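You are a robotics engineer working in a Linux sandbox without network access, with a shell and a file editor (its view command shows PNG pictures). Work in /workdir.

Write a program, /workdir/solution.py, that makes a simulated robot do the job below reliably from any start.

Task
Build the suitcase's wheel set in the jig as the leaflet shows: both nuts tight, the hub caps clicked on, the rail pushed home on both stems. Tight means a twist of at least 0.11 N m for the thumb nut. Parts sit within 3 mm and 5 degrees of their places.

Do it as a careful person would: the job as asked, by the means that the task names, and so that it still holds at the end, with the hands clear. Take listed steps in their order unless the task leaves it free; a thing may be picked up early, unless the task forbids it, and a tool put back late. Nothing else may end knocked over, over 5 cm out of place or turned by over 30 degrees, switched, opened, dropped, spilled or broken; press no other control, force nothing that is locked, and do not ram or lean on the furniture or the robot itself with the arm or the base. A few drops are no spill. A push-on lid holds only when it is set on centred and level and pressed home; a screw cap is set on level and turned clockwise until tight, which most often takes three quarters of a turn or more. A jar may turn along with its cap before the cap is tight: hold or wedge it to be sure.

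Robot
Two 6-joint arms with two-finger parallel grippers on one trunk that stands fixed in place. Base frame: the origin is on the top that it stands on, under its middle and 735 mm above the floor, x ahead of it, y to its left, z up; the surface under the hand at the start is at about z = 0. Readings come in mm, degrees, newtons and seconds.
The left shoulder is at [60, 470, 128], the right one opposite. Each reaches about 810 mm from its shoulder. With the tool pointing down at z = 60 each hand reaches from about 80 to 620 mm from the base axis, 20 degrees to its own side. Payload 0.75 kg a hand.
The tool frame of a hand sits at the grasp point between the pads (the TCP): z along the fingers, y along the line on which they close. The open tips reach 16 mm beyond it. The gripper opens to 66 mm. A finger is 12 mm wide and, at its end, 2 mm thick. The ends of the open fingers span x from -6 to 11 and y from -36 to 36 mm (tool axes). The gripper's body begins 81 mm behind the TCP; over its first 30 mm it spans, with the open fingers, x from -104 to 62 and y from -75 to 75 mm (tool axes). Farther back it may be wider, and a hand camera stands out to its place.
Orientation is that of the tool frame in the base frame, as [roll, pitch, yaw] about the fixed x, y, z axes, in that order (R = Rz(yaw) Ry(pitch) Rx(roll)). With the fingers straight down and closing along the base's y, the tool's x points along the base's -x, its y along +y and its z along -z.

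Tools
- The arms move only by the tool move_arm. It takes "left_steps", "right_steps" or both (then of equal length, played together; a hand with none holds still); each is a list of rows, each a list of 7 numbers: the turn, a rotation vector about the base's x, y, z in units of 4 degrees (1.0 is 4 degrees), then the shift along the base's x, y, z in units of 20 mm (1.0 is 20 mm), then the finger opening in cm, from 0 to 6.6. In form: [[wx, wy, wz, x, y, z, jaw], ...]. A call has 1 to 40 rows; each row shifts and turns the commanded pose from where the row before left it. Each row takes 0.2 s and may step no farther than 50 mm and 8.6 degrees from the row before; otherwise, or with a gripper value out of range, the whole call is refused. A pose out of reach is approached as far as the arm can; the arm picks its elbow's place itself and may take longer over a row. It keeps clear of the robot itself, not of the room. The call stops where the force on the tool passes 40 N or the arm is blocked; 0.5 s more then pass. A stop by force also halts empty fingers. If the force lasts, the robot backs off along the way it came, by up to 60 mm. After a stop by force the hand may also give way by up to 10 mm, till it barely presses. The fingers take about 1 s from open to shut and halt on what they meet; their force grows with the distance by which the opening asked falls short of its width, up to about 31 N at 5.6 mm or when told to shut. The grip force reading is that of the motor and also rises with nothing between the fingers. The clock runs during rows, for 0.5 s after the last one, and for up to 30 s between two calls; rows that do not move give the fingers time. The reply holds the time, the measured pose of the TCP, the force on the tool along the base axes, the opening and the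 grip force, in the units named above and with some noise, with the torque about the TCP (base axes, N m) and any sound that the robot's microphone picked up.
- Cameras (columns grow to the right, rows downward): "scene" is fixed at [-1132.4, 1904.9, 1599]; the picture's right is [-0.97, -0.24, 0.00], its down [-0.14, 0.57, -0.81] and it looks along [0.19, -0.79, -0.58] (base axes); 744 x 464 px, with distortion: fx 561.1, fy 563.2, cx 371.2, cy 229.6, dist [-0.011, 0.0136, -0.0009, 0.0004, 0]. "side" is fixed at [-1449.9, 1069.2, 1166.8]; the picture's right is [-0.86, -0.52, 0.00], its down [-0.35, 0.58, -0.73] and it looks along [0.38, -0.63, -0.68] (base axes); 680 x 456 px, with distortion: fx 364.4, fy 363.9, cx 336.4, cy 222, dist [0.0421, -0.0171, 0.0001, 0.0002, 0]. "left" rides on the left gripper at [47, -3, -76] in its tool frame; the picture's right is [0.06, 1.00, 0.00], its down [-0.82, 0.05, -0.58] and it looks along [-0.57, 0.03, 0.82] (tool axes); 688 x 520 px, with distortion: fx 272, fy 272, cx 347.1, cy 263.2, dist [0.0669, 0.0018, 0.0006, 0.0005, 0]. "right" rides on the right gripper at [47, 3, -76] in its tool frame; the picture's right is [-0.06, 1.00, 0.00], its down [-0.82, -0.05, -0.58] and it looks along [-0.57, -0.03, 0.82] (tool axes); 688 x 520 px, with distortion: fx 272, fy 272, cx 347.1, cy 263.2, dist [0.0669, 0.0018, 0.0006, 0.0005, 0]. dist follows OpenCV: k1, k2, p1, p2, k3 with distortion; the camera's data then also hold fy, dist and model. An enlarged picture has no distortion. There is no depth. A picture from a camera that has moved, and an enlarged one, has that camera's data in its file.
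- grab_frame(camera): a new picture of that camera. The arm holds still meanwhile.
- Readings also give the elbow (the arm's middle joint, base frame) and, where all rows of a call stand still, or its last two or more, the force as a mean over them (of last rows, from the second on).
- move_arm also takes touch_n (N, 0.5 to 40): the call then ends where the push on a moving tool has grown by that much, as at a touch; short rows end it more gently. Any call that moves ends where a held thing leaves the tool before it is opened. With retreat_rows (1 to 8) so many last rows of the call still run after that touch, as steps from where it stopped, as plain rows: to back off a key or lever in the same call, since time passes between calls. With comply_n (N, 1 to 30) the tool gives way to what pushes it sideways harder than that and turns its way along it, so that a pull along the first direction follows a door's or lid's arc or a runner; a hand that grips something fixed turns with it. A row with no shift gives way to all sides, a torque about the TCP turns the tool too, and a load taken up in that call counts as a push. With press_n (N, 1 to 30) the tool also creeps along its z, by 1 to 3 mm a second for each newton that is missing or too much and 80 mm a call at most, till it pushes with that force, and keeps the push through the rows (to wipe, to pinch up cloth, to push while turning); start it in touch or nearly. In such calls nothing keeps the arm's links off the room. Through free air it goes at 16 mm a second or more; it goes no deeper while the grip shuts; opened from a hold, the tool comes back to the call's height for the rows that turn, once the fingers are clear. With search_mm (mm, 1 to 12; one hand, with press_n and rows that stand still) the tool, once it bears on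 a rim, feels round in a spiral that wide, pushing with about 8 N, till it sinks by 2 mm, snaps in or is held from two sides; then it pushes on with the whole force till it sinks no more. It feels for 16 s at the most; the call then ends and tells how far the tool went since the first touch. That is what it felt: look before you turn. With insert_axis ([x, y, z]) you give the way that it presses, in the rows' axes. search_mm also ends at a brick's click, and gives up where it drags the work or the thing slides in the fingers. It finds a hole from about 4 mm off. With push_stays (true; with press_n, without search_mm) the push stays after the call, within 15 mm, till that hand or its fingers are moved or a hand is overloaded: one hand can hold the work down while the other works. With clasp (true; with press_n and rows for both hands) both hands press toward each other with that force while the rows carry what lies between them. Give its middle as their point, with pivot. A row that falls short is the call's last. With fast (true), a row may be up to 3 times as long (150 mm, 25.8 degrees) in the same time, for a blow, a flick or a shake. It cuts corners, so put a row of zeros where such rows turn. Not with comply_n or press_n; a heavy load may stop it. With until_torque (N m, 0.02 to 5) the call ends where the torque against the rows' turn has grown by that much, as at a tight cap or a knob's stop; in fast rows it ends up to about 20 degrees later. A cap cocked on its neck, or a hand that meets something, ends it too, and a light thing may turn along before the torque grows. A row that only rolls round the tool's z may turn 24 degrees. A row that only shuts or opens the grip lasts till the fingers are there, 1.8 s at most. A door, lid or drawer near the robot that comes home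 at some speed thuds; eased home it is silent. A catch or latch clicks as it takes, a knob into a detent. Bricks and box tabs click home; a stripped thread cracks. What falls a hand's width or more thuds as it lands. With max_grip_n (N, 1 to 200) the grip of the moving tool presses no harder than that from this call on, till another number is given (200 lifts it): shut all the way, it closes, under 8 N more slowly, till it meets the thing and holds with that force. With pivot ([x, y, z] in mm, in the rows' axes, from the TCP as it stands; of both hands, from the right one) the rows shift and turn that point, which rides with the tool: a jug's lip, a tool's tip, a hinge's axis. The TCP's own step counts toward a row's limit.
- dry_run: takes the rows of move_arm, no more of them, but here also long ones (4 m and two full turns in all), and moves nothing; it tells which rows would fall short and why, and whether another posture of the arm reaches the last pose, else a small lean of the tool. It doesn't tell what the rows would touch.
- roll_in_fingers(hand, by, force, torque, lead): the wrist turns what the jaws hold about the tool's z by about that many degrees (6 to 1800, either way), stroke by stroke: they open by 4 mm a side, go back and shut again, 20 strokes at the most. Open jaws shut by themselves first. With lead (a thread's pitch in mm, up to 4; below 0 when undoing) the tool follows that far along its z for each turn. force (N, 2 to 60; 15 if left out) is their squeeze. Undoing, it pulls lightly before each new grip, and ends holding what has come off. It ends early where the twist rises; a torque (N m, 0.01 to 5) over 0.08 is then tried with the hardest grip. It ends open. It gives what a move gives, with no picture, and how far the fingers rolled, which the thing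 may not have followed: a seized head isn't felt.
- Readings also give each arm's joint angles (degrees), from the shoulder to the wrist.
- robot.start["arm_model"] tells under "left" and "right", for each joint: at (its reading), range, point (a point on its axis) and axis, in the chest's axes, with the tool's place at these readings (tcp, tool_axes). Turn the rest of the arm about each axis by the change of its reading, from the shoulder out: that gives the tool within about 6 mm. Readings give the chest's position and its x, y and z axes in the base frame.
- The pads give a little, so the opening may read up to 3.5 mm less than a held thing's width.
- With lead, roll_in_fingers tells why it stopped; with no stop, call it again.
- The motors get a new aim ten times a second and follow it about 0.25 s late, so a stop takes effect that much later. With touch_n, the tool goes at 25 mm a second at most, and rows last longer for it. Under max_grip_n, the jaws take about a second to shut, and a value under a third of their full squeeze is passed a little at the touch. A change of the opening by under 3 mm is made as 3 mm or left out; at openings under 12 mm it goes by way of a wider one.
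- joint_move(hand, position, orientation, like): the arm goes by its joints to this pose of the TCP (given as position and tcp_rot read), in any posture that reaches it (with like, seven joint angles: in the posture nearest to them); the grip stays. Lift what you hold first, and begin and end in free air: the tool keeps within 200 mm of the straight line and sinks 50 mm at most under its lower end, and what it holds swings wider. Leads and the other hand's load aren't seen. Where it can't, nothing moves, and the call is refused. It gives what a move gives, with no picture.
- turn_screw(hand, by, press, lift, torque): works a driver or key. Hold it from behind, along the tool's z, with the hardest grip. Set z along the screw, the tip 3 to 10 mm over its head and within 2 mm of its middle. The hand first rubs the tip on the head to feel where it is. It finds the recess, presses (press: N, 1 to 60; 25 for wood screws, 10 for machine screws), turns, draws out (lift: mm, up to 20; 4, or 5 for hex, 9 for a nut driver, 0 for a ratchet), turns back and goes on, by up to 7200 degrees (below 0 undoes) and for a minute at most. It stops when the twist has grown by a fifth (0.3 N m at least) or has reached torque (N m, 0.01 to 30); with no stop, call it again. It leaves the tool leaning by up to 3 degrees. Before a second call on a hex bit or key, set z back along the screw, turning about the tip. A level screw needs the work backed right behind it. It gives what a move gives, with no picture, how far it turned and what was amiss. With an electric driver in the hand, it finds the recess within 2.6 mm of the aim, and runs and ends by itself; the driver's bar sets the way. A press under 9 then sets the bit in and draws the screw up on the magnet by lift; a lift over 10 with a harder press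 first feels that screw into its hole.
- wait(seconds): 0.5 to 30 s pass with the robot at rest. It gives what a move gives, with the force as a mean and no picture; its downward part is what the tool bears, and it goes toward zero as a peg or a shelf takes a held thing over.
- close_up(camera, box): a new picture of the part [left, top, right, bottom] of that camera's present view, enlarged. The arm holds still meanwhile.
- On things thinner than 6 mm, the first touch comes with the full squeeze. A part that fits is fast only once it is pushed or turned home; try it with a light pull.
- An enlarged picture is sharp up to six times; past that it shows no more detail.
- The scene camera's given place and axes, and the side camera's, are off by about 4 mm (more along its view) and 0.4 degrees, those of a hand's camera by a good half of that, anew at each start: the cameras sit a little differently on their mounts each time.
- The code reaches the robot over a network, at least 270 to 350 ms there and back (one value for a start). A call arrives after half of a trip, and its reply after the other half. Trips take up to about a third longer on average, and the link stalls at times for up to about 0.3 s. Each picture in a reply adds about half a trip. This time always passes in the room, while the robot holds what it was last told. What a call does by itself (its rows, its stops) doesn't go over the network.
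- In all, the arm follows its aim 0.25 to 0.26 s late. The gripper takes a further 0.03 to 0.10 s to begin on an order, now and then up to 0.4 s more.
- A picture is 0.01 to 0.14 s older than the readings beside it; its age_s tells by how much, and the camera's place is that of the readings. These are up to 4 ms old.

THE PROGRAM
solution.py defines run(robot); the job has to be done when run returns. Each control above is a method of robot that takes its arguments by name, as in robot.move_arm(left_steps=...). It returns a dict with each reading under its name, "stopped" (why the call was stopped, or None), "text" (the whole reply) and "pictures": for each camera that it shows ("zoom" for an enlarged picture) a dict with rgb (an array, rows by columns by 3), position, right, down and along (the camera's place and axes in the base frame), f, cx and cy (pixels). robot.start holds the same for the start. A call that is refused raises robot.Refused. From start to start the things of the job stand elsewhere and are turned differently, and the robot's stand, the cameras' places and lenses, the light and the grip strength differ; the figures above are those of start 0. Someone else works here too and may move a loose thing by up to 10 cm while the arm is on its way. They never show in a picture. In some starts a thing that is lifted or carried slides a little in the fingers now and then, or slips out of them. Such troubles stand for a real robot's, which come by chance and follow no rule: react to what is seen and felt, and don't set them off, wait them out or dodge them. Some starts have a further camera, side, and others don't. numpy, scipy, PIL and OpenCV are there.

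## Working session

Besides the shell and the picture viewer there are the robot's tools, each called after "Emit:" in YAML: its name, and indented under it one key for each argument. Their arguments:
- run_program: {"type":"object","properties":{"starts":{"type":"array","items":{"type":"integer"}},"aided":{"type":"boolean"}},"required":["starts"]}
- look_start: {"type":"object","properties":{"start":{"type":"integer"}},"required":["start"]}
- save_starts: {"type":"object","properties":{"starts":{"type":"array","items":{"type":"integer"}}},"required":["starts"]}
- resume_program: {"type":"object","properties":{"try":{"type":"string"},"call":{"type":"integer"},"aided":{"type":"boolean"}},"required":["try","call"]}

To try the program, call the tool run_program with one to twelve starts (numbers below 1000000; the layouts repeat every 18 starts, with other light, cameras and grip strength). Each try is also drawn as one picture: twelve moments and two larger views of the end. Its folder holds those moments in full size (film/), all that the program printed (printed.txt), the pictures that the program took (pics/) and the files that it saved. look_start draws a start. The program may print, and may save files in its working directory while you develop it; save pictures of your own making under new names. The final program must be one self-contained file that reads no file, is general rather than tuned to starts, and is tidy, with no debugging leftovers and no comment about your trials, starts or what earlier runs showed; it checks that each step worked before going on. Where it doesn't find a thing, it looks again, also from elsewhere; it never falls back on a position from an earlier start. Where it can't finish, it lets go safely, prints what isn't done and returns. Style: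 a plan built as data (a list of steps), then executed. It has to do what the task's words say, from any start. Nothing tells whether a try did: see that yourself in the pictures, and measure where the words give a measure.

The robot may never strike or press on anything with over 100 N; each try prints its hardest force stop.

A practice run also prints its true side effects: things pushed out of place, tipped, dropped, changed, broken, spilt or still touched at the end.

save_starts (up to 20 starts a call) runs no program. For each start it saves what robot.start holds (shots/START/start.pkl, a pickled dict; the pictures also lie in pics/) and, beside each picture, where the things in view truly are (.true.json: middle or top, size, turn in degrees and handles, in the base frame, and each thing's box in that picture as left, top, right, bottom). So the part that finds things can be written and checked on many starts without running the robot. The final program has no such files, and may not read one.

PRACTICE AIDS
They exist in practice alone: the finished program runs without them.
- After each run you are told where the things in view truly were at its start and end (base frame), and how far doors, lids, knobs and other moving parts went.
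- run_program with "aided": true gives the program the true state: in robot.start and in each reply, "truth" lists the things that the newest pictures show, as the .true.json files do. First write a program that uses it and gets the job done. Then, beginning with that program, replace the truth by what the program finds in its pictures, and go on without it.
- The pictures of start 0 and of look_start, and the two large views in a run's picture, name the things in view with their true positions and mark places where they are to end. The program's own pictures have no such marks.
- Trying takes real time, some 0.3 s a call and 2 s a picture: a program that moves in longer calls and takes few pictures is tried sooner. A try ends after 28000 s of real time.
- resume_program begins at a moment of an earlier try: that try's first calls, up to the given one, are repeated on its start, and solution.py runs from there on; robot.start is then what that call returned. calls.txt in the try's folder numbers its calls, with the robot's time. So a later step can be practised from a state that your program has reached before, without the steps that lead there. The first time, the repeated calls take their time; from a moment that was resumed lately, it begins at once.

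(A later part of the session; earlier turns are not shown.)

```bash
cd /workdir && wc -l m/*.py && cat m/f_build.py
```

```text
  100 m/a_kin.py
  345 m/b_vis.py
  316 m/c_arm.py
  230 m/d_world.py
  421 m/e_job.py
  353 m/f_build.py
   87 m/z_dev.py
 1852 total
# ---------------------------------------------------------------- building

AXLE_FOOT = 12.0  # heights of each part's foot in the finished set
AXLE_TIP = AXLE_FOOT + AXLE.height
LOWER_WHEEL, LEG_SEAT, UPPER_WHEEL, WASHER_SEAT, NUT_SEAT, CAP_SEAT = 20.0, 33.0, 46.0, 59.0, 63.5, 63.0
RAIL_HOME = np.array([-62.0, -11.5, BOARD_TOP])  # from midway between the axles, in the jig's axes
STEM_LENGTH = 26.0
STROKE = 310.0  # how far the wrist turns a nut at a time
TIGHT = 0.18  # N m at the wrist: the nut's twist, the wrist's friction and a margin


class Job(Handler):
    """The steps of the build, all done with the right hand."""

    def attempt(self, name, action, arguments, tries=10):
        """Do a step of the plan; after a setback, clear up and begin it again."""
        for count in range(tries):
            try:
                if count:
                    self.recover()
                return action(self, *arguments)
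            except (Setback, self.robot.Refused, np.linalg.LinAlgError) as setback:
                self.note("SETBACK", setback)
                print(f"Setback in '{name}': {setback}.")
                trouble = setback
        raise Impasse(trouble)

    # -- fitting a held part

    def height(self):
        return self.arm.carried(self.arm.hold.foot)[2]

    def engage(self, place, rim, yaws, stir=0.0):
        """Set the held thing on a rim, trying each turn of the tool, until it goes a little way in."""
        arm, hold, kind = self.arm, self.arm.hold, self.arm.hold.thing.kind
        for attempt, yaw in enumerate(yaws):
            target = np.array([*place[:2], rim - 0.5]) + (attempt > 1 and not stir) * unit(180 + 100 * (attempt - 2))
            self.travel(arm, hold.pose_for([*target[:2], rim + 20], yaw))
            self.check_hold(arm)
            if kind is LEG:
                yaw += wrap(self.yaw - hold.yaw - yaw)
            arm.approach(hold.pose_for(target, yaw), hold.foot, 5)
            self.note("engaged", arm.carried(hold.foot) - target)
            arm.press(dip=5)
            self.note("dipped", arm.carried(hold.foot) - target)
            if kind in (WHEEL, LEG, WASHER) and rim - 3 < self.height() < rim - 1:  # caught askew on the tip
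                arm.relax()
                arm.move(hold.pose_for(target - [0, 0, 3], yaw), step=2)
                arm.press(dip=5)
                self.note("righted", arm.carried(hold.foot) - target)
            if stir and self.height() > rim - 2.5:
                arm.stir(stir)
                self.note("stirred", arm.carried(hold.foot) - target)
            if kind is BEARING and self.height() > rim - 2.5:
                arm.bear_down(10)
                self.note("borne", arm.carried(hold.foot) - target)
            if kind is NUT and self.height() > rim - 2.5:
                arm.twist(180, 8.4)
                self.note("screwed", arm.carried(hold.foot) - target)
                if self.height() > rim - 2:
                    arm.twist(-240, 8.4)
                else:
                    return
            if kind is AXLE:
                for angle in (11, -22, 11):
                    if self.height() > rim - 4.5:
                        arm.press(dip=8)
                        arm.twist(angle)
                        self.note("twisted", arm.carried(hold.foot) - target)
            if self.height() < rim - {AXLE: 4.5, BEARING: 1.5}.get(kind, 2.5):
                return
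            arm.relax()
            arm.move(hold.pose_for([*target[:2], rim + 20], yaw), step=8)
        if kind is CAP:  # its dome must be underneath
            hold.thing.kind = UPTURNED[CAP]
        raise Setback(f"the {kind.name} does not go in")

    def sink(self, foot, force=0.0):
        """Go straight on down to this height of the foot and bear on it; how much too high the foot stays."""
        arm = self.arm
        arm.move(at_height(arm.goal, foot - (axes_of(arm.goal) @ arm.hold.foot)[2]), step=5, onward=True)
        if force:
            arm.press(force)
        self.note("sunk", foot, "excess", self.height() - foot, "off", (arm.pose - arm.goal)[[0, 1, 3, 4, 5]], np.round(arm.reply["right_contact_force"]))
        return self.height() - foot

    def press_on(self, top, *forces, until=lambda: False):
        """Press on a point with the fingertips."""
        arm, pose = self.arm, make_pose(top + TIP, self.arm.pose[3])
        arm.opening = 12.0
        self.travel(arm, pose + [0, 0, 12, 0, 0, 0])
        arm.approach(pose, TIP, 5)
        with suppress(Setback):  # a stop on force only ends the push
            for force in forces:
                if not until():
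                    arm.bear_down(force)
                    self.note("pressed", force, arm.pose - pose, np.round(arm.reply["right_contact_force"]))
        arm.relax()
        arm.move(arm.pose + [0, 0, 12, 0, 0, 0], step=8)

    # -- checking a fitted part

    def inspect(self, kind, station, seat):
        """Where a part's foot is at a station, from two views; None if it does not show there."""
        arm, expected = self.arm, at_height(self.stations[station], seat)
        above = make_pose((*expected[:2], max(seat + kind.face + 30, AXLE_TIP + FINGERTIP + 14)), arm.pose[3])
        if apart(arm.pose, above) < 12:
            arm.move(at_height(arm.pose, above[2]), step=15)
        else:
            self.travel(arm, above)
        arm.opening, system, sums = FULL_OPENING, np.zeros((3, 3)), np.zeros(3)
        for shift in (-10, 38):
            arm.move(above + [*shift * unit(above[3]), 0, 0, 0], step=25, rest=2)
            fit = self.measure(arm, kind, expected, self.yaw, 4.0)
            if fit is None or kind is BEARING and fit.contrast < 15:
                return None
            eye = self.view.place - [0, 0, kind.face]
            ray = (fit.centre - eye) / np.linalg.norm(fit.centre - eye)
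            across = np.eye(3) - np.outer(ray, ray)
            system, sums = system + across, sums + across @ eye
        foot = np.linalg.solve(system, sums)
        self.note("inspect", kind.name, foot - expected, fit.yaw - self.yaw)
        return foot

    def confirm(self, thing, station, seat, seen_by=None, slack=3.5):
        """See that a part sits on its seat, and take it off the list of loose things."""
        foot = self.inspect(seen_by or thing.kind, station, seat)
        if foot is None:
            raise Setback(f"the {thing.kind.name} is not in its place")
        if foot[2] - seat > slack:
            thing.foot = foot
            raise Setback(f"the {thing.kind.name} is not down on its seat")
        self.bench.strike(thing)
        return foot

    # -- the steps

    def seat_axle(self, station):
        self.fetch(self.next_loose(AXLE))
        self.engage(self.stations[station], BOARD_TOP, self.yaw + np.array([0, 30, 15, 45, 0, 30, 15, 45]), stir=3)
        self.sink(AXLE_FOOT, 4)
        self.stations[station, :2] = self.confirm(self.let_go(self.arm, AXLE_FOOT), station, AXLE_FOOT)[:2]

    def slide_on(self, kind, station, seat):
        """Slide a wheel, a leg or a washer down an axle."""
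        arm, hold = self.arm, self.fetch(self.next_loose(kind))
        yaw = 40 + wrap(self.yaw - hold.yaw - 40) if kind is LEG else self.yaw
        self.engage(self.stations[station], AXLE_TIP, [yaw] * 6)
        for foot in np.append(np.arange(AXLE_TIP - 12, seat + 6, -14), seat - 0.5):
            if self.sink(foot) > 4:
                arm.stir(2, 2)
        if self.height() > seat + 8:
            raise Setback(f"the {kind.name} sticks on the axle")
        thing = self.let_go(arm, seat)
        if kind is LEG:
            return self.confirm(thing, station, seat, slack=14)
        if kind is WASHER:
            if self.inspect(BEARING, station, UPPER_WHEEL) is not None:
                raise Setback("the washer does not cover the bearing")
            return self.bench.strike(thing)
        foot = self.confirm(thing, station, seat, BEARING)
        if apart(foot, self.stations[station]) < 2:
            self.stations[station, :2] += 0.5 * (foot - self.stations[station])[:2]

    def start_bearing(self, wheel):
        """Take a bearing and push it a little way into a wheel that lies on the table."""
        arm = self.arm
        if self.choose_grasp(wheel, True)[0] is None:
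            self.bring_in(wheel)
        hold = self.fetch(self.next_loose(BEARING))
        for _ in range(3):
            grasp = self.choose_grasp(wheel, True)[1]
            if grasp is None:
                break
            self.travel(arm, self.high(arm, hold.pose_for(wheel.foot + 35 * unit(grasp[0]) + [0, 0, 60], grasp[0]), 0))
            if self.still_there(arm, wheel):
                wheel.bearing, rim = hold.thing, wheel.foot[2] + WHEEL.height
                self.engage(wheel.foot, rim, [grasp[0]] * 4, stir=1.5)
                self.sink(rim - 5, 8)
                self.let_go(arm, rim, spare=4.0)
                return arm.move(arm.pose + [0, 0, 14, 0, 0, 0], step=8)
        raise Setback("the wheel has been moved")

    def press_bearing(self):
        """Press a bearing home in a wheel."""
        arm, wheel, pressed_from = self.arm, self.next_loose(WHEEL), []
        for _ in range(6):
            if wheel.bearing is None:
                self.start_bearing(wheel)
            arm.opening = FULL_OPENING
            self.travel(arm, make_pose(wheel.foot + [0, 0, 50], arm.pose[3]))
            hub = self.measure(arm, WHEEL, wheel.foot, span=4.0)
            if hub is None or hub.share < 0.6:
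                self.search(wheel)
                raise Setback("the wheel has been moved")
            wheel.foot, proud = hub.centre, self.pride(hub.centre)
            if proud is None:
                wheel.bearing = None
                continue
            self.bench.strike(wheel.bearing)
            if proud < 1.2 or len(pressed_from) > 1 and pressed_from[-1] - 0.3 < proud < 2.2:
                return
            self.press_on(wheel.foot + [0, 0, BEARING.height + proud], 25 if pressed_from else 22)
            pressed_from.append(proud)
        self.bring_in(wheel)
        raise Setback("the bearing does not go home")

    def pride(self, foot):
        """How far the bearing stands too high in the wheel that was just measured; None if there is none."""
        fits = [self.view.fit(BEARING.outline, BEARING.colour, foot + [0, 0, BEARING.face + rise], 0.0, 2.0) for rise in (0, 4, 8)]
        fits = [fit for fit in fits if fit and fit.share > 0.5 and fit.contrast > 15]
        if not fits:
            return None
        best = max(fits, key=lambda fit: fit.share * fit.contrast)
        ray = best.centre - self.view.place
        top = self.view.place + ray * ((foot - self.view.place)[:2] @ ray[:2]) / (ray[:2] @ ray[:2])
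        self.note("pride", top - foot - [0, 0, BEARING.face], best.growth, best.share, best.contrast)
        return top[2] - foot[2] - BEARING.face

    def screw_nut(self, station):
        """Set a nut on its thread and turn it, stroke by stroke, until it holds the twist."""
        arm, place, nut = self.arm, self.stations[station], self.next_loose(NUT)
        start = make_pose((*place[:2], NUT_SEAT + 4 + FINGERTIP), arm.bearing_to(place) + STROKE / 2)
        if apart(nut.foot, place) > 6:
            self.fetch(nut)
            self.engage(place, AXLE_TIP + 0.5, [start[3] - 60] * 6)
            if self.sink(AXLE_TIP - 4, 5) < -3:  # an upturned nut finds no thread and slides right down
                arm.twist(arm.pose[3] - start[3], 8.4)
                arm.relax()
                arm.move(arm.pose + [0, 0, 30, 0, 0, 0], step=8)
                nut.kind = UPTURNED[NUT]
                raise Setback("the nut is upside down")
            arm.twist(arm.pose[3] - start[3] + STROKE, 8.4)
            self.let_go(arm, NUT_SEAT + 3)
        else:
            arm.opening = opening_for(NUT)
            self.travel(arm, start + [0, 0, 20, 0, 0, 0])
        for _ in range(14):
            arm.twist(arm.pose[3] - start[3], 8.4)
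            for _ in range(3):
                if np.linalg.norm(arm.pose[:3] - start[:3]) > 1.8:
                    arm.approach(start, TIP, 2, 0.8)
            if not NUT.fits(arm.grip(0, max_grip_n=20)):
                self.recover()
                self.search(nut)
                raise Setback("the nut is not on its thread")
            arm.twist(STROKE, 8.4, until_torque=0.1)
            self.note("stroke", arm.pose - start, arm.gap, arm.reply["right_wrist_torque"][2])
            tight = arm.reply["stopped"] and self.holds_twist()
            arm.relax()
            arm.grip(opening_for(NUT), max_grip_n=200)
            if tight:
                return self.confirm(nut, station, NUT_SEAT, slack=2.5)
        raise Setback("the nut does not get tight")

    def holds_twist(self):
        """Creep on clockwise; whether the twist rises to that of a tight nut."""
        arm, twists = self.arm, []
        while arm.joints[5] < STROKE / 2 + 6 and len(twists) < 14:
            arm.twist(3, 1.5)
            twists.append(arm.reply["right_wrist_torque"][2])
            if len(twists) >= 3 and not 0.07 < np.mean(twists[-3:]) < TIGHT:
                break
        self.note("creep", np.array(twists))
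        return len(twists) >= 3 and np.mean(twists[-3:]) >= TIGHT

    def click_cap(self, station):
        """Set a cap on a nut and press on it until it snaps."""
        arm, place, cap = self.arm, self.stations[station], self.next_loose(CAP)
        if apart(cap.foot, place) > 6:
            self.fetch(cap)
            arm.snapped = False
            self.engage(place, NUT_SEAT + NUT.height, [self.yaw] * 4, stir=1.5)
            self.sink(CAP_SEAT + 2, 3)
            self.let_go(arm, CAP_SEAT + 3)
            arm.move(arm.pose + [0, 0, 22, 0, 0, 0], step=10)
        self.press_on(at_height(place, CAP_SEAT + CAP.height + 3), 10, 17, 23, until=lambda: arm.snapped)
        if arm.snapped:
            return self.bench.strike(cap)
        if self.inspect(CAP, station, CAP_SEAT) is None:
            self.search(cap)
        self.confirm(cap, station, CAP_SEAT, slack=1.5)

    def rail_place(self, short, aside=0.0):
        """The rail's foot when it stands this far short of home."""
        return self.stations.mean(0) + about(2, self.yaw) @ (RAIL_HOME + [-short, aside, 0])

    def rail_error(self, foot):
        return (foot - self.rail_place(0)) @ about(2, self.yaw)

    def stand_rail(self):
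        """Stand the rail on the board behind the stems."""
        arm = self.arm
        hold = arm.hold or self.fetch(self.next_loose(RAIL))
        bearing = arm.bearing_to(self.middle)
        pose = hold.pose_for(self.rail_place(STEM_LENGTH + 10), bearing + wrap(self.yaw + 90 - hold.yaw - bearing, 180))
        self.travel(arm, hover_over(pose))
        arm.glide(pose + [0, 0, 15, 0, 0, 0], step=20)
        arm.approach(pose - [0, 0, 0.5, 0, 0, 0], hold.foot, 5)
        self.let_go(arm, BOARD_TOP)

    def push_rail(self):
        """Slide the rail over the board, onto both stems and up against their collars."""
        arm, rail = self.arm, self.next_loose(RAIL)
        hold = self.fetch(rail)
        error = self.rail_error(rail.foot)
        if not -60 < error[0] < 6 or abs(error[1]) > 12 or abs(wrap(rail.yaw - self.yaw - 90, 180)) > 10:
            self.stand_rail()
            raise Setback("the rail was not behind the stems")
        yaw = arm.pose[3] + wrap(self.yaw + 90 - rail.yaw, 180)
        for aside in (0, 0, 1.5, -1.5, 3, -3):
            if self.rail_error(arm.carried(hold.foot))[0] < 5 - STEM_LENGTH:
                for short in (STEM_LENGTH + 7, STEM_LENGTH + 2, STEM_LENGTH - 10):
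                    arm.move(hold.pose_for(self.rail_place(short, aside), yaw), step=2, onward=short < STEM_LENGTH + 7, rest=2)
                    self.note("push", short, self.rail_error(arm.carried(hold.foot)), arm.pose[3:], np.round(arm.reply["right_contact_force"]))
        if self.rail_error(arm.carried(hold.foot))[0] > 5 - STEM_LENGTH:
            arm.move(hold.pose_for(self.rail_place(-13), yaw), step=2, onward=True, rest=3)
            self.note("pushed", self.rail_error(arm.carried(hold.foot)), arm.pose[3:], np.round(arm.reply["right_contact_force"]))
        self.let_go(arm, BOARD_TOP)
        self.over_rail(arm, rail)
        if not self.trace_rail(arm.look(), rail):
            raise Setback("the rail does not show")
        ends = [self.rail_error(rail.foot + end * unit(rail.yaw))[0] for end in (-75, 75)]
        self.note("rail ends", ends, self.rail_error(rail.foot))
        if min(ends) < -2.2:
            raise Setback("the rail is not home")


BOTH = (0, 1)
PLAN = [("survey the bench", Job.survey, ())]
PLAN += [(f"axle {n + 1} in its pocket", Job.seat_axle, (n,)) for n in BOTH]
for n in BOTH:
    PLAN += [(f"lower bearing {n + 1}", Job.press_bearing, ()), (f"lower wheel {n + 1}", Job.slide_on, (WHEEL, n, LOWER_WHEEL))]
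PLAN += [(f"leg {n + 1}", Job.slide_on, (LEG, n, LEG_SEAT)) for n in BOTH]
for n in BOTH:
    PLAN += [(f"upper bearing {n + 1}", Job.press_bearing, ()), (f"upper wheel {n + 1}", Job.slide_on, (WHEEL, n, UPPER_WHEEL))]
PLAN += [(f"washer {n + 1}", Job.slide_on, (WASHER, n, WASHER_SEAT)) for n in BOTH]
PLAN += [(f"thumb nut {n + 1}", Job.screw_nut, (n,)) for n in BOTH]
PLAN += [(f"hub cap {n + 1}", Job.click_cap, (n,)) for n in BOTH]
PLAN += [("rail behind the stems", Job.stand_rail, ()), ("rail home", Job.push_rail, ())]


def run(robot):
    job = Job(robot)
    for done, step in enumerate(PLAN):
        try:
            job.attempt(*step)
        except Impasse as trouble:
            print(f"Stopped: {trouble}. Not done: {', '.join(name for name, *_ in PLAN[done:])}.")
            break
    else:
        print("The wheel set is built.")
    job.withdraw()
```

```bash
cd /workdir && cat m/e_job.py
```

```text
# ---------------------------------------------------------------- moving parts about

SURVEY = {
    "left": [(260, 220, 250, -15, 0, 20), (210, 230, 250, -15, -10, 20), (240, 20, 250, 15, -10, 20),
             (310, 100, 250, 30, -10, 20), (370, 120, 250, 0, -10, 20), (410, 120, 250, 0, -20, 20),
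             (470, 130, 250, 60, -20, -10), (350, 80, 150, 10, 0, -20), (260, 60, 140, 30, 15, 0),
             (200, 40, 130, -10, -15, -10), (240, 0, 150, -60, 0, 15), (330, 20, 150, -110, -15, 0),
             (330, 60, 130, -150, 0, -10)],
    "right": [(330, -430, 250, 15, -20, 20), (310, -430, 250, 0, -10, 20), (100, -250, 250, -15, 10, 10),
              (150, -200, 250, 15, -10, 20), (220, -90, 250, 15, 10, 20), (310, -90, 250, 135, -20, -20),
              (250, -200, 250, 105, -20, 0), (100, -330, 250, 105, -20, -10), (330, -420, 250, 105, -20, -20),
              (460, -310, 250, 120, -20, -20), (470, -180, 250, 120, -20, -20), (380, -130, 150, 120, -10, -15),
              (260, -120, 150, 90, 15, 0), (330, -60, 130, 10, 10, -15), (420, -240, 140, 60, 0, -20),
              (260, -240, 140, -30, 20, 20), (400, -340, 150, -60, -20, 0), (300, -330, 160, -100, 0, 15),
              (400, -280, 120, 0, 0, 0), (400, -110, 120, 0, 0, 0), (330, -220, 260, 0, -20, -20), (250, -20, 110, 60, 0, 0)]}
PARKING = {"left": make_pose((280, 380, 300), -20), "right": make_pose((300, -420, 230), 10)}


@dataclass
class Hold:
    """A thing in a hand."""
    thing: Thing
    foot: np.ndarray  # in the tool frame
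    yaw: float  # the thing's turn less the tool's
    pitch: float  # the tool's lean about its y at which the thing is level
    share: float = 0.0  # how well its outline has fitted

    def pose_for(self, foot, yaw):
        """The pose, at this turn of the tool, that puts the thing's foot there."""
        pose = make_pose(foot, yaw, self.pitch * unit(yaw - 90)[:2])
        pose[:3] -= axes_of(pose) @ self.foot
        return pose


class Handler:
    """Finds loose parts, takes them and carries them, with one arm at a time."""

    def __init__(self, robot):
        self.robot = robot
        self.arms = {side: Arm(robot, side) for side in ("left", "right")}
        self.arm = self.busy = self.arms["right"]

    def note(self, *words):
        pass

    # -- getting about

    def high(self, arm, pose, z=TRAVEL):
        """This pose at travelling height, leaning outward and drawn in toward the shoulder as far as need be."""
        pose = at_height(pose, max(z, pose[2]))
        while arm.joints_for(pose)[4] > 117:
            pose[4:] += 2 * unit(arm.bearing_to(pose) - 90)[:2]
        while arm.joints_for(pose)[2] < 28:
            pose[:3] -= 4 * unit(arm.bearing_to(pose))
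        return pose

    def rise(self, arm):
        here = arm.pose
        if here[2] < TRAVEL - 10:
            clear = here + [*(-min(HOVER, TRAVEL - here[2]) * axes_of(here)[:, 2]), 0, 0, 0]
            arm.move(self.high(arm, clear, 0), self.high(arm, clear), step=25)
        if arm.played > 40:
            arm.restart(self.high(arm, arm.pose + [0, 0, 5, 0, 0, 0]))

    def use(self, arm):
        """Get the other arm out of the way."""
        if arm is not self.busy:
            self.park(self.busy)
        self.busy = arm

    def travel(self, arm, pose):
        """Go to a pose over the top of everything."""
        self.use(arm)
        if apart(arm.pose, pose) > 12 or abs(arm.pose[3] - pose[3]) > 12 or arm.played == np.inf:
            self.rise(arm)
            arm.glide(self.high(arm, pose), pose)
        else:
            arm.glide(pose, step=25)

    def park(self, arm):
        self.rise(arm)
        parking = PARKING[arm.side]
        over = self.high(arm, (arm.pose + parking) / 2, parking[2])
        arm.move(self.high(arm, arm.pose, 220), over, parking)

    # -- the survey

    def survey(self):
        pictures, marks = {}, {}
        for side, arm in self.arms.items():
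            arm.restart(self.high(arm, arm.pose, 300))
        for side, arm in self.arms.items():
            shots = []
            for pose in SURVEY[side]:
                self.travel(arm, np.array(pose, float))
                shots.append((arm.reading, arm.picture()))
            *marks[side], misfit = arm.calibrate(shots)
            pictures[side] = [picture for _, picture in shots]
            self.note("calibrated", side, len(marks[side][0]), misfit, arm.errors)
        self.align_arms(marks)

        def plans(*sides):
            return (Plan.below(self.arms[side].view_of(picture)) for side in sides for picture in pictures[side])

        jig = find_jig([fit for plan in plans("right") for fit in detect(plan, SCREW)])
        if jig is None:
            raise Setback("the jig was not found")
        self.middle, self.yaw = jig
        self.stations = self.middle * [1, 1, 0] + POCKET_PLACES @ about(2, self.yaw).T
        self.bench = Bench(plans("right", "left"))
        self.bench.things += [Thing(STACK, station.copy()) for station in self.stations]
        self.note("jig", self.middle, self.yaw, [(t.kind.name, *t.foot[:2].round().tolist()) for t in self.bench.things])

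    def align_arms(self, marks):
        """Turn each arm's world about its shoulder until the landmarks that both saw fall together."""
        def swung(side, angle):
            shoulder = SHOULDERS[side][:2]
            return (marks[side][1] - shoulder) @ about(2, angle)[:2, :2].T + shoulder

        angles = np.zeros(2)
        for gate in (40, 15, 5):
            near = apart(swung("left", angles[0])[:, None], swung("right", angles[1])[None]) < gate
            i, j = np.nonzero(near & (marks["left"][0][:, None] == marks["right"][0]))
            angles = least_squares(lambda a: np.append(swung("left", a[0])[i] - swung("right", a[1])[j], 0.3 * a),
                                   angles, loss="soft_l1").x
        self.arms["left"].errors[0] += angles[0]
        self.arms["right"].errors[0] += angles[1]
        self.note("aligned", angles, len(i))

    # -- finding loose parts

    def level(self, point):
        """The height of what a part at this place stands on."""
        local = (point - self.middle) @ about(2, self.yaw)
        return BOARD_TOP if np.all(abs(local[:2]) < BOARD_HALF) else 0.0

    def may_be(self, thing, kind, point, level, view):
        """Whether a sighting in this posture, at this point and level, can be the thing."""
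        bench, moved = self.bench, apart(point, thing.foot)
        others = bench.others(thing, -1 if thing.foot[2] in (0, BOARD_TOP) else 8)
        if any(apart(point, t.foot) < 15 for t in others if (kind, t.kind) != (WHEEL, BEARING)):
            return False
        if kind.solids and bench.room(view.slide(point, level + np.arange(3, 80, 12)[:, None]), thing).min() < 0:
            return False
        if moved < 8 and kind is thing.kind:
            return level == thing.foot[2]
        in_range = in_work_area(point) and (moved < 300 or thing not in bench.things)
        return in_range and level == self.level(point) and (level > 0 or bench.read(bench.cover, point) < 0.7)

    def sight(self, plan, thing):
        """Update a loose thing, posture and all, from a plan; how far it has moved, or None if it does not show."""
        proper = thing.kind.proper
        postures = dict.fromkeys([thing.kind, proper] + [fallen for fallen in FALLEN if fallen.proper is proper and thing.upset])
        for kind in sorted(postures, key=lambda kind: bool(kind.solids)):  # an outline tells more than a silhouette
            fits = [fit for level in {0, BOARD_TOP, thing.foot[2]} for fit in detect(plan, kind, level)
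                    if self.may_be(thing, kind, fit.centre, level, plan.view)]
            if fits:
                fit = min(fits, key=lambda f: apart(f.centre, thing.foot))
                if kind is ON_RIM.get(proper):  # glare or shade can hide the colour of one that lies flat
                    top = plan.view.slide(fit.centre, fit.centre[2] - kind.face + proper.face)
                    flat = plan.view.fit(proper.outline, proper.colour, top, 0.0, 6.0)
                    if flat and flat.share > 0.5:
                        kind, fit = proper if thing.kind.solids else thing.kind, flat
                moved = apart(fit.centre, thing.foot)
                if kind.period > 90 or kind.period and (kind is not thing.kind or moved > 10):
                    thing.yaw += wrap(fit.yaw - thing.yaw, kind.period)
                thing.kind, thing.foot = kind, np.append(fit.centre[:2], round(fit.centre[2] - kind.face, 3))
                self.note("sight", kind.name, thing.foot, moved, fit.yaw, fit.growth, fit.share)
                return moved

    def search(self, thing):
        """Look for a thing from all round its last place, then from the survey's poses; how far it has moved."""
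        near = [(arm, make_pose([*thing.foot[:2], 175] + 60 * unit(arm.bearing_to(thing.foot) + turn), arm.bearing_to(thing.foot) + turn))
                for turn in (0, 100, -100, 160) for arm in [self.busy]]
        near = [(arm, pose) for arm, pose in near if arm.reaches(pose, 28) and self.roomy(arm, pose)]
        far = sorted(((self.arms[side], np.array(pose, float)) for side in SURVEY for pose in SURVEY[side]),
                     key=lambda look: apart(look[1][:3] + look[1][2] * axes_of(look[1])[:, 2], thing.foot) + 120 * (look[0] is not self.busy))
        for count, (arm, pose) in enumerate(near + far):
            thing.upset |= count > 2
            arm.opening = 0 if arm.hold else FULL_OPENING
            self.travel(arm, pose)
            moved = self.sight(Plan.below(arm.look()), thing)
            if moved is not None:
                return moved
        raise Impasse(f"the {thing.kind.name} cannot be found")

    def roomy(self, arm, pose):
        """Whether the hand is well clear of the robot and of all that stands on the table."""
        hand = pose[:3] + hand_points(FULL_OPENING) @ axes_of(pose).T
        return min(apart(pose, TRUNK), apart(pose, SHOULDERS[arm.side])) > 200 and self.bench.room(hand).min() > 10

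    def still_there(self, arm, thing):
        """Look at a thing from where the hand is; if it has gone, find it again."""
        here, kind, yaw, view = arm.pose, thing.kind, thing.yaw, arm.look()
        moved = self.sight(Plan.around(view, thing.foot, 160, thing.foot[2] + kind.face), thing)
        hidden = moved is None
        if hidden:
            moved = self.search(thing)
        if thing.kind is not kind:
            raise Setback(f"found the {thing.kind.name} instead")
        if hidden:
            if moved > 3 or kind is RAIL:
                return False
            self.travel(arm, here)
        if kind is RAIL:
            return moved < 15 and self.trace_rail(view, thing)
        return moved < 10 and abs(thing.yaw - yaw) < (16 if kind.solids else 8)

    def over_rail(self, arm, rail):
        """Go where the camera looks straight down on the rail's middle, with the rail across the picture."""
        bearing = arm.bearing_to(rail.foot)
        yaws = bearing + wrap(rail.yaw + np.array([90, -90]) - bearing)
        poses = [make_pose(rail.foot + 47 * unit(yaw) + [0, 0, 180], yaw) for yaw in sorted(yaws, key=lambda yaw: abs(yaw - bearing))]
        self.travel(arm, next((pose for pose in poses if arm.reaches(pose)), self.high(arm, poses[0])))

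    def trace_rail(self, view, rail):
        for span in (9.0, 3.0):
            fit = view.fit(RAIL.outline, RAIL.colour, rail.foot + [0, 0, RAIL.face], rail.yaw, span)
            self.note("rail", fit and (fit.centre, fit.yaw, fit.growth, fit.share, fit.contrast))
            if fit is None:
                return False
            rail.foot[:2], rail.yaw = fit.centre[:2], fit.yaw
        return fit.share > 0.5

    def next_loose(self, kind):
        """The next part of this kind to be used, set right if it has fallen over."""
        thing = next((t for t in self.bench.things if t.kind.proper is kind), None)
        if thing is None:
            thing = Thing(kind, self.middle.copy())
            self.search(thing)
            self.bench.put(thing)
        while thing.kind.tipping:
            self.tip(thing)
        return thing

    # -- taking and leaving them

    def clear_of_body(self, arm, pose, margin=12.0):
        """Whether the arm can come down to this pose without meeting the robot itself."""
        if body_distance(arm, pose) > 240:
            return True
        if apart(pose, TRUNK) < 200:
            pose = pose - make_pose(margin * unit(heading(pose)))
        self.use(arm)
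        return arm.permits(self.high(arm, arm.pose), self.high(arm, hover_over(pose)), hover_over(pose), pose)

    def choose_grasp(self, thing, to_work):
        arms = [self.arm] if to_work else self.arms.values()
        options = sorted((grasp[0] + (0.5 if arm is not self.busy else 0), arm.side, *grasp[1:])
                         for arm in arms for grasp in grasps(self.bench, arm, thing, to_work))
        for margin in (12.0,) if to_work else (12.0, 0.0):
            for cost, side, *grasp in options[:70]:
                if not (to_work and cost > 6) and self.clear_of_body(self.arms[side], grasp_pose(thing, *grasp), margin):
                    self.note("grasp", thing.kind.name, side, cost, np.array(grasp))
                    return self.arms[side], grasp
        return None, None

    def pick(self, thing, to_work=True):
        """Take a thing and tell with which arm; None if there is no grasp, or none with which the right hand can work."""
        for _ in range(4):
            arm, grasp = self.choose_grasp(thing, to_work)
            if arm is None:
                return None
            yaw, arm.opening = thing.yaw, FULL_OPENING
            thing.missed += (tuple(grasp),)
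            if thing.kind is RAIL:
                self.over_rail(arm, thing)
            else:
                self.travel(arm, hover_over(grasp_pose(thing, *grasp)))
            if self.still_there(arm, thing):
                grasp = np.add(grasp, [thing.yaw - yaw, 0, thing.yaw - yaw])
                if thing.kind is RAIL:
                    self.travel(arm, hover_over(grasp_pose(thing, *grasp)))
                self.close_on(arm, thing, grasp_pose(thing, *grasp))
                thing.missed = ()
                return arm
            thing.missed = ()
        raise Setback(f"the {thing.kind.name} keeps moving")

    def close_on(self, arm, thing, pose):
        kind = thing.kind
        arm.opening = opening_for(kind)
        above = pose - np.append(max(kind.height - kind.tips + 8, 14) * axes_of(pose)[:, 2], [0, 0, 0])
        for _ in range(3):
            arm.glide(above, step=20)
            if apart(arm.pose, above) < 2.5:
                break
        arm.approach(pose, TIP, 5)
        if arm.pose[2] - pose[2] > 1.5:
            arm.press(dip=arm.pose[2] - pose[2])
        self.note("at grasp", arm.pose - pose)
        if arm.pose[2] - pose[2] > 3.5:
            raise Setback(f"the fingers did not get down round the {kind.name}")
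        arm.grip(0)
        self.note("gap", arm.gap, arm.pose - pose)
        if not kind.fits(arm.gap):
            thing.yaw += 90 * (kind.period == 90)  # it looks square, so it lies the other way
            raise Setback(f"the {kind.name} is not in the fingers")
        axes = axes_of(arm.pose)
        foot = (thing.foot - arm.pose[:3]) @ axes
        arm.hold = Hold(thing, foot * [1, 0, 1], thing.yaw - arm.pose[3], np.degrees(np.arcsin(-axes[2, 0])))
        self.bench.strike(thing)
        self.check_hold(arm)

    def check_hold(self, arm):
        """Measure where the thing sits in the fingers."""
        hold, kind = arm.hold, arm.hold.thing.kind
        if not kind.fits(arm.gap):
            raise Setback(f"the {kind.name} has slipped out")
        fit = kind is not RAIL and not kind.solids and self.measure(arm, kind, arm.carried(hold.foot), arm.pose[3] + hold.yaw)
        if kind in (WHEEL, BEARING) and (fit.share if fit else 0) < hold.share - 0.25:
            raise Setback(f"the {kind.name} has tilted in the fingers")
        if fit:
            hold.share = max(hold.share, fit.share)
            bore = self.view.bore(LEG_BORE, fit.centre + [0, 0, LEG.face], 4.0) if kind is LEG else None
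            if bore is not None:
                self.note("bore", bore - fit.centre)
                fit.centre[:2] = bore[:2]
            hold.foot = (fit.centre - arm.pose[:3]) @ axes_of(arm.pose)
            hold.yaw = fit.yaw - arm.pose[3]

    def measure(self, arm, kind, foot, yaw=0.0, span=3.0):
        """Fit a part's outline in an enlarged view, near this place of its foot; None if it does not show."""
        face = foot + [0, 0, kind.face]
        self.view = arm.look_closely(face, np.linalg.norm(kind.outline.points, axis=1).max() + 10)
        fit = self.view.fit(kind.outline, kind.colour, face, yaw, span)
        self.note("measure", kind.name, "z", foot[2], fit and (fit.centre - face, fit.yaw - yaw, fit.growth, fit.share, fit.contrast))
        if fit and fit.share > 0.33:
            fit.centre[2] = foot[2]
            return fit

    def let_go(self, arm, level, spare=12.0):
        thing = arm.hold.thing
        thing.foot, thing.yaw = np.append(arm.carried(arm.hold.foot)[:2], level), arm.pose[3] + arm.hold.yaw
        arm.release(thing.kind.width + spare)
        arm.hold = None
        self.bench.put(thing)
        return thing

    def set_down(self, arm):
        """Put a held thing on a free spot where the right hand can work on it."""
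        hold, kind, options = arm.hold, arm.hold.thing.kind, []
        spots = np.moveaxis(np.mgrid[120:520:12, -500:110:12, :1], 0, -1).reshape(-1, 3).astype(float)
        room, reach = self.bench.room(spots + [0, 0, 2]), apart(spots, SHOULDERS["right"])
        fine = (room > (WHEEL if kind is BEARING else kind).width / 2 + 8) & (reach > 260) & (reach < 530) & (apart(spots, TRUNK) > 170)
        costs = apart(spots, arm.pose) / 300 - np.minimum(room, 60) / 15
        for spot, cost in sorted(zip(spots[fine].tolist(), costs[fine]), key=lambda option: option[1]):
            for turn in (0, -25, 25, -50, 50, -90, 90, -130, 130, -160, 160):
                pose = hold.pose_for(spot, arm.bearing_to(spot) + turn)
                if not (arm.reaches(pose, 32) and arm.reaches(hover_over(pose), 28)):
                    continue
                placed = Thing(kind, np.array(spot), pose[3] + hold.yaw)
                tipping = tipping_grasp(self.bench, self.arm, placed)[0] if kind.tipping else 0
                if tipping < 4:
                    (middles, radii), hand = placed.discs(), pose[:3] + hand_points(opening_for(kind)) @ axes_of(pose).T
                    tight = max(0, 14 - (self.bench.room(middles) - radii).min()) + max(0, 8 - self.bench.room(hand).min())
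                    options.append((cost + tight + tipping + folding(arm, pose) + abs(turn) / 100, pose))
            if len(options) > 200:
                break
        options.sort(key=lambda option: option[0])
        pose = next((pose for _, pose in options[:70] if self.clear_of_body(arm, pose)), None)
        if pose is None:
            raise Setback("there is no free spot")
        self.note("set down", pose, options[0][0], len(options))
        self.travel(arm, hover_over(pose))
        arm.move(pose + [0, 0, 10, 0, 0, 0], step=12)
        arm.move(pose - [0, 0, 1.5, 0, 0, 0], step=5)
        return self.let_go(arm, 0.0)

    def tip(self, thing):
        """Tip a fallen thing into its next posture."""
        arm = self.arm
        self.fetch(thing)
        *swing, down, back = tipping_poses(thing, arm.pose)
        arm.glide(*swing)
        arm.approach(down, TIP, 5)
        self.note("tipped", arm.pose - down)
        self.let_go(arm, thing.foot[2])
        thing.kind, thing.upset = thing.kind.tipping.result, True
        arm.move(back, step=8)
        arm.move(self.high(arm, make_pose(back[:3], back[3])))

    def bring_in(self, thing):
        """Ferry a thing to where the right hand can work on it."""
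        arm = self.pick(thing, to_work=False)
        if arm is None:
            raise Setback(f"the {thing.kind.name} is out of reach")
        self.set_down(arm)

    def fetch(self, thing):
        """Take a thing in the right hand, ready to fit it or to tip it."""
        for _ in range(3):
            if self.pick(thing):
                return self.arm.hold
            self.bring_in(thing)
        raise Setback(f"the {thing.kind.name} cannot be taken")

    def recover(self):
        """Empty the working hand and lift it clear; what has slipped out of it is looked for where it fell."""
        arm = self.busy
        arm.back_off()
        if arm.hold:
            thing = arm.hold.thing
            if thing.kind.fits(arm.grip(0, max_grip_n=200)):
                self.set_down(arm)
            else:
                thing.foot, thing.upset, arm.hold = np.append(arm.pose[:2], self.level(arm.pose[:3])), True, None
                self.bench.put(thing)
        arm.grip(max(arm.gap + 12, 30), max_grip_n=200)
        self.rise(arm)

    def withdraw(self):
        """Leave the bench with both hands empty and clear."""
        for _ in range(3):
            try:
                self.recover()
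                return self.park(self.busy)
            except (Setback, self.robot.Refused):
                self.busy.forget()
```

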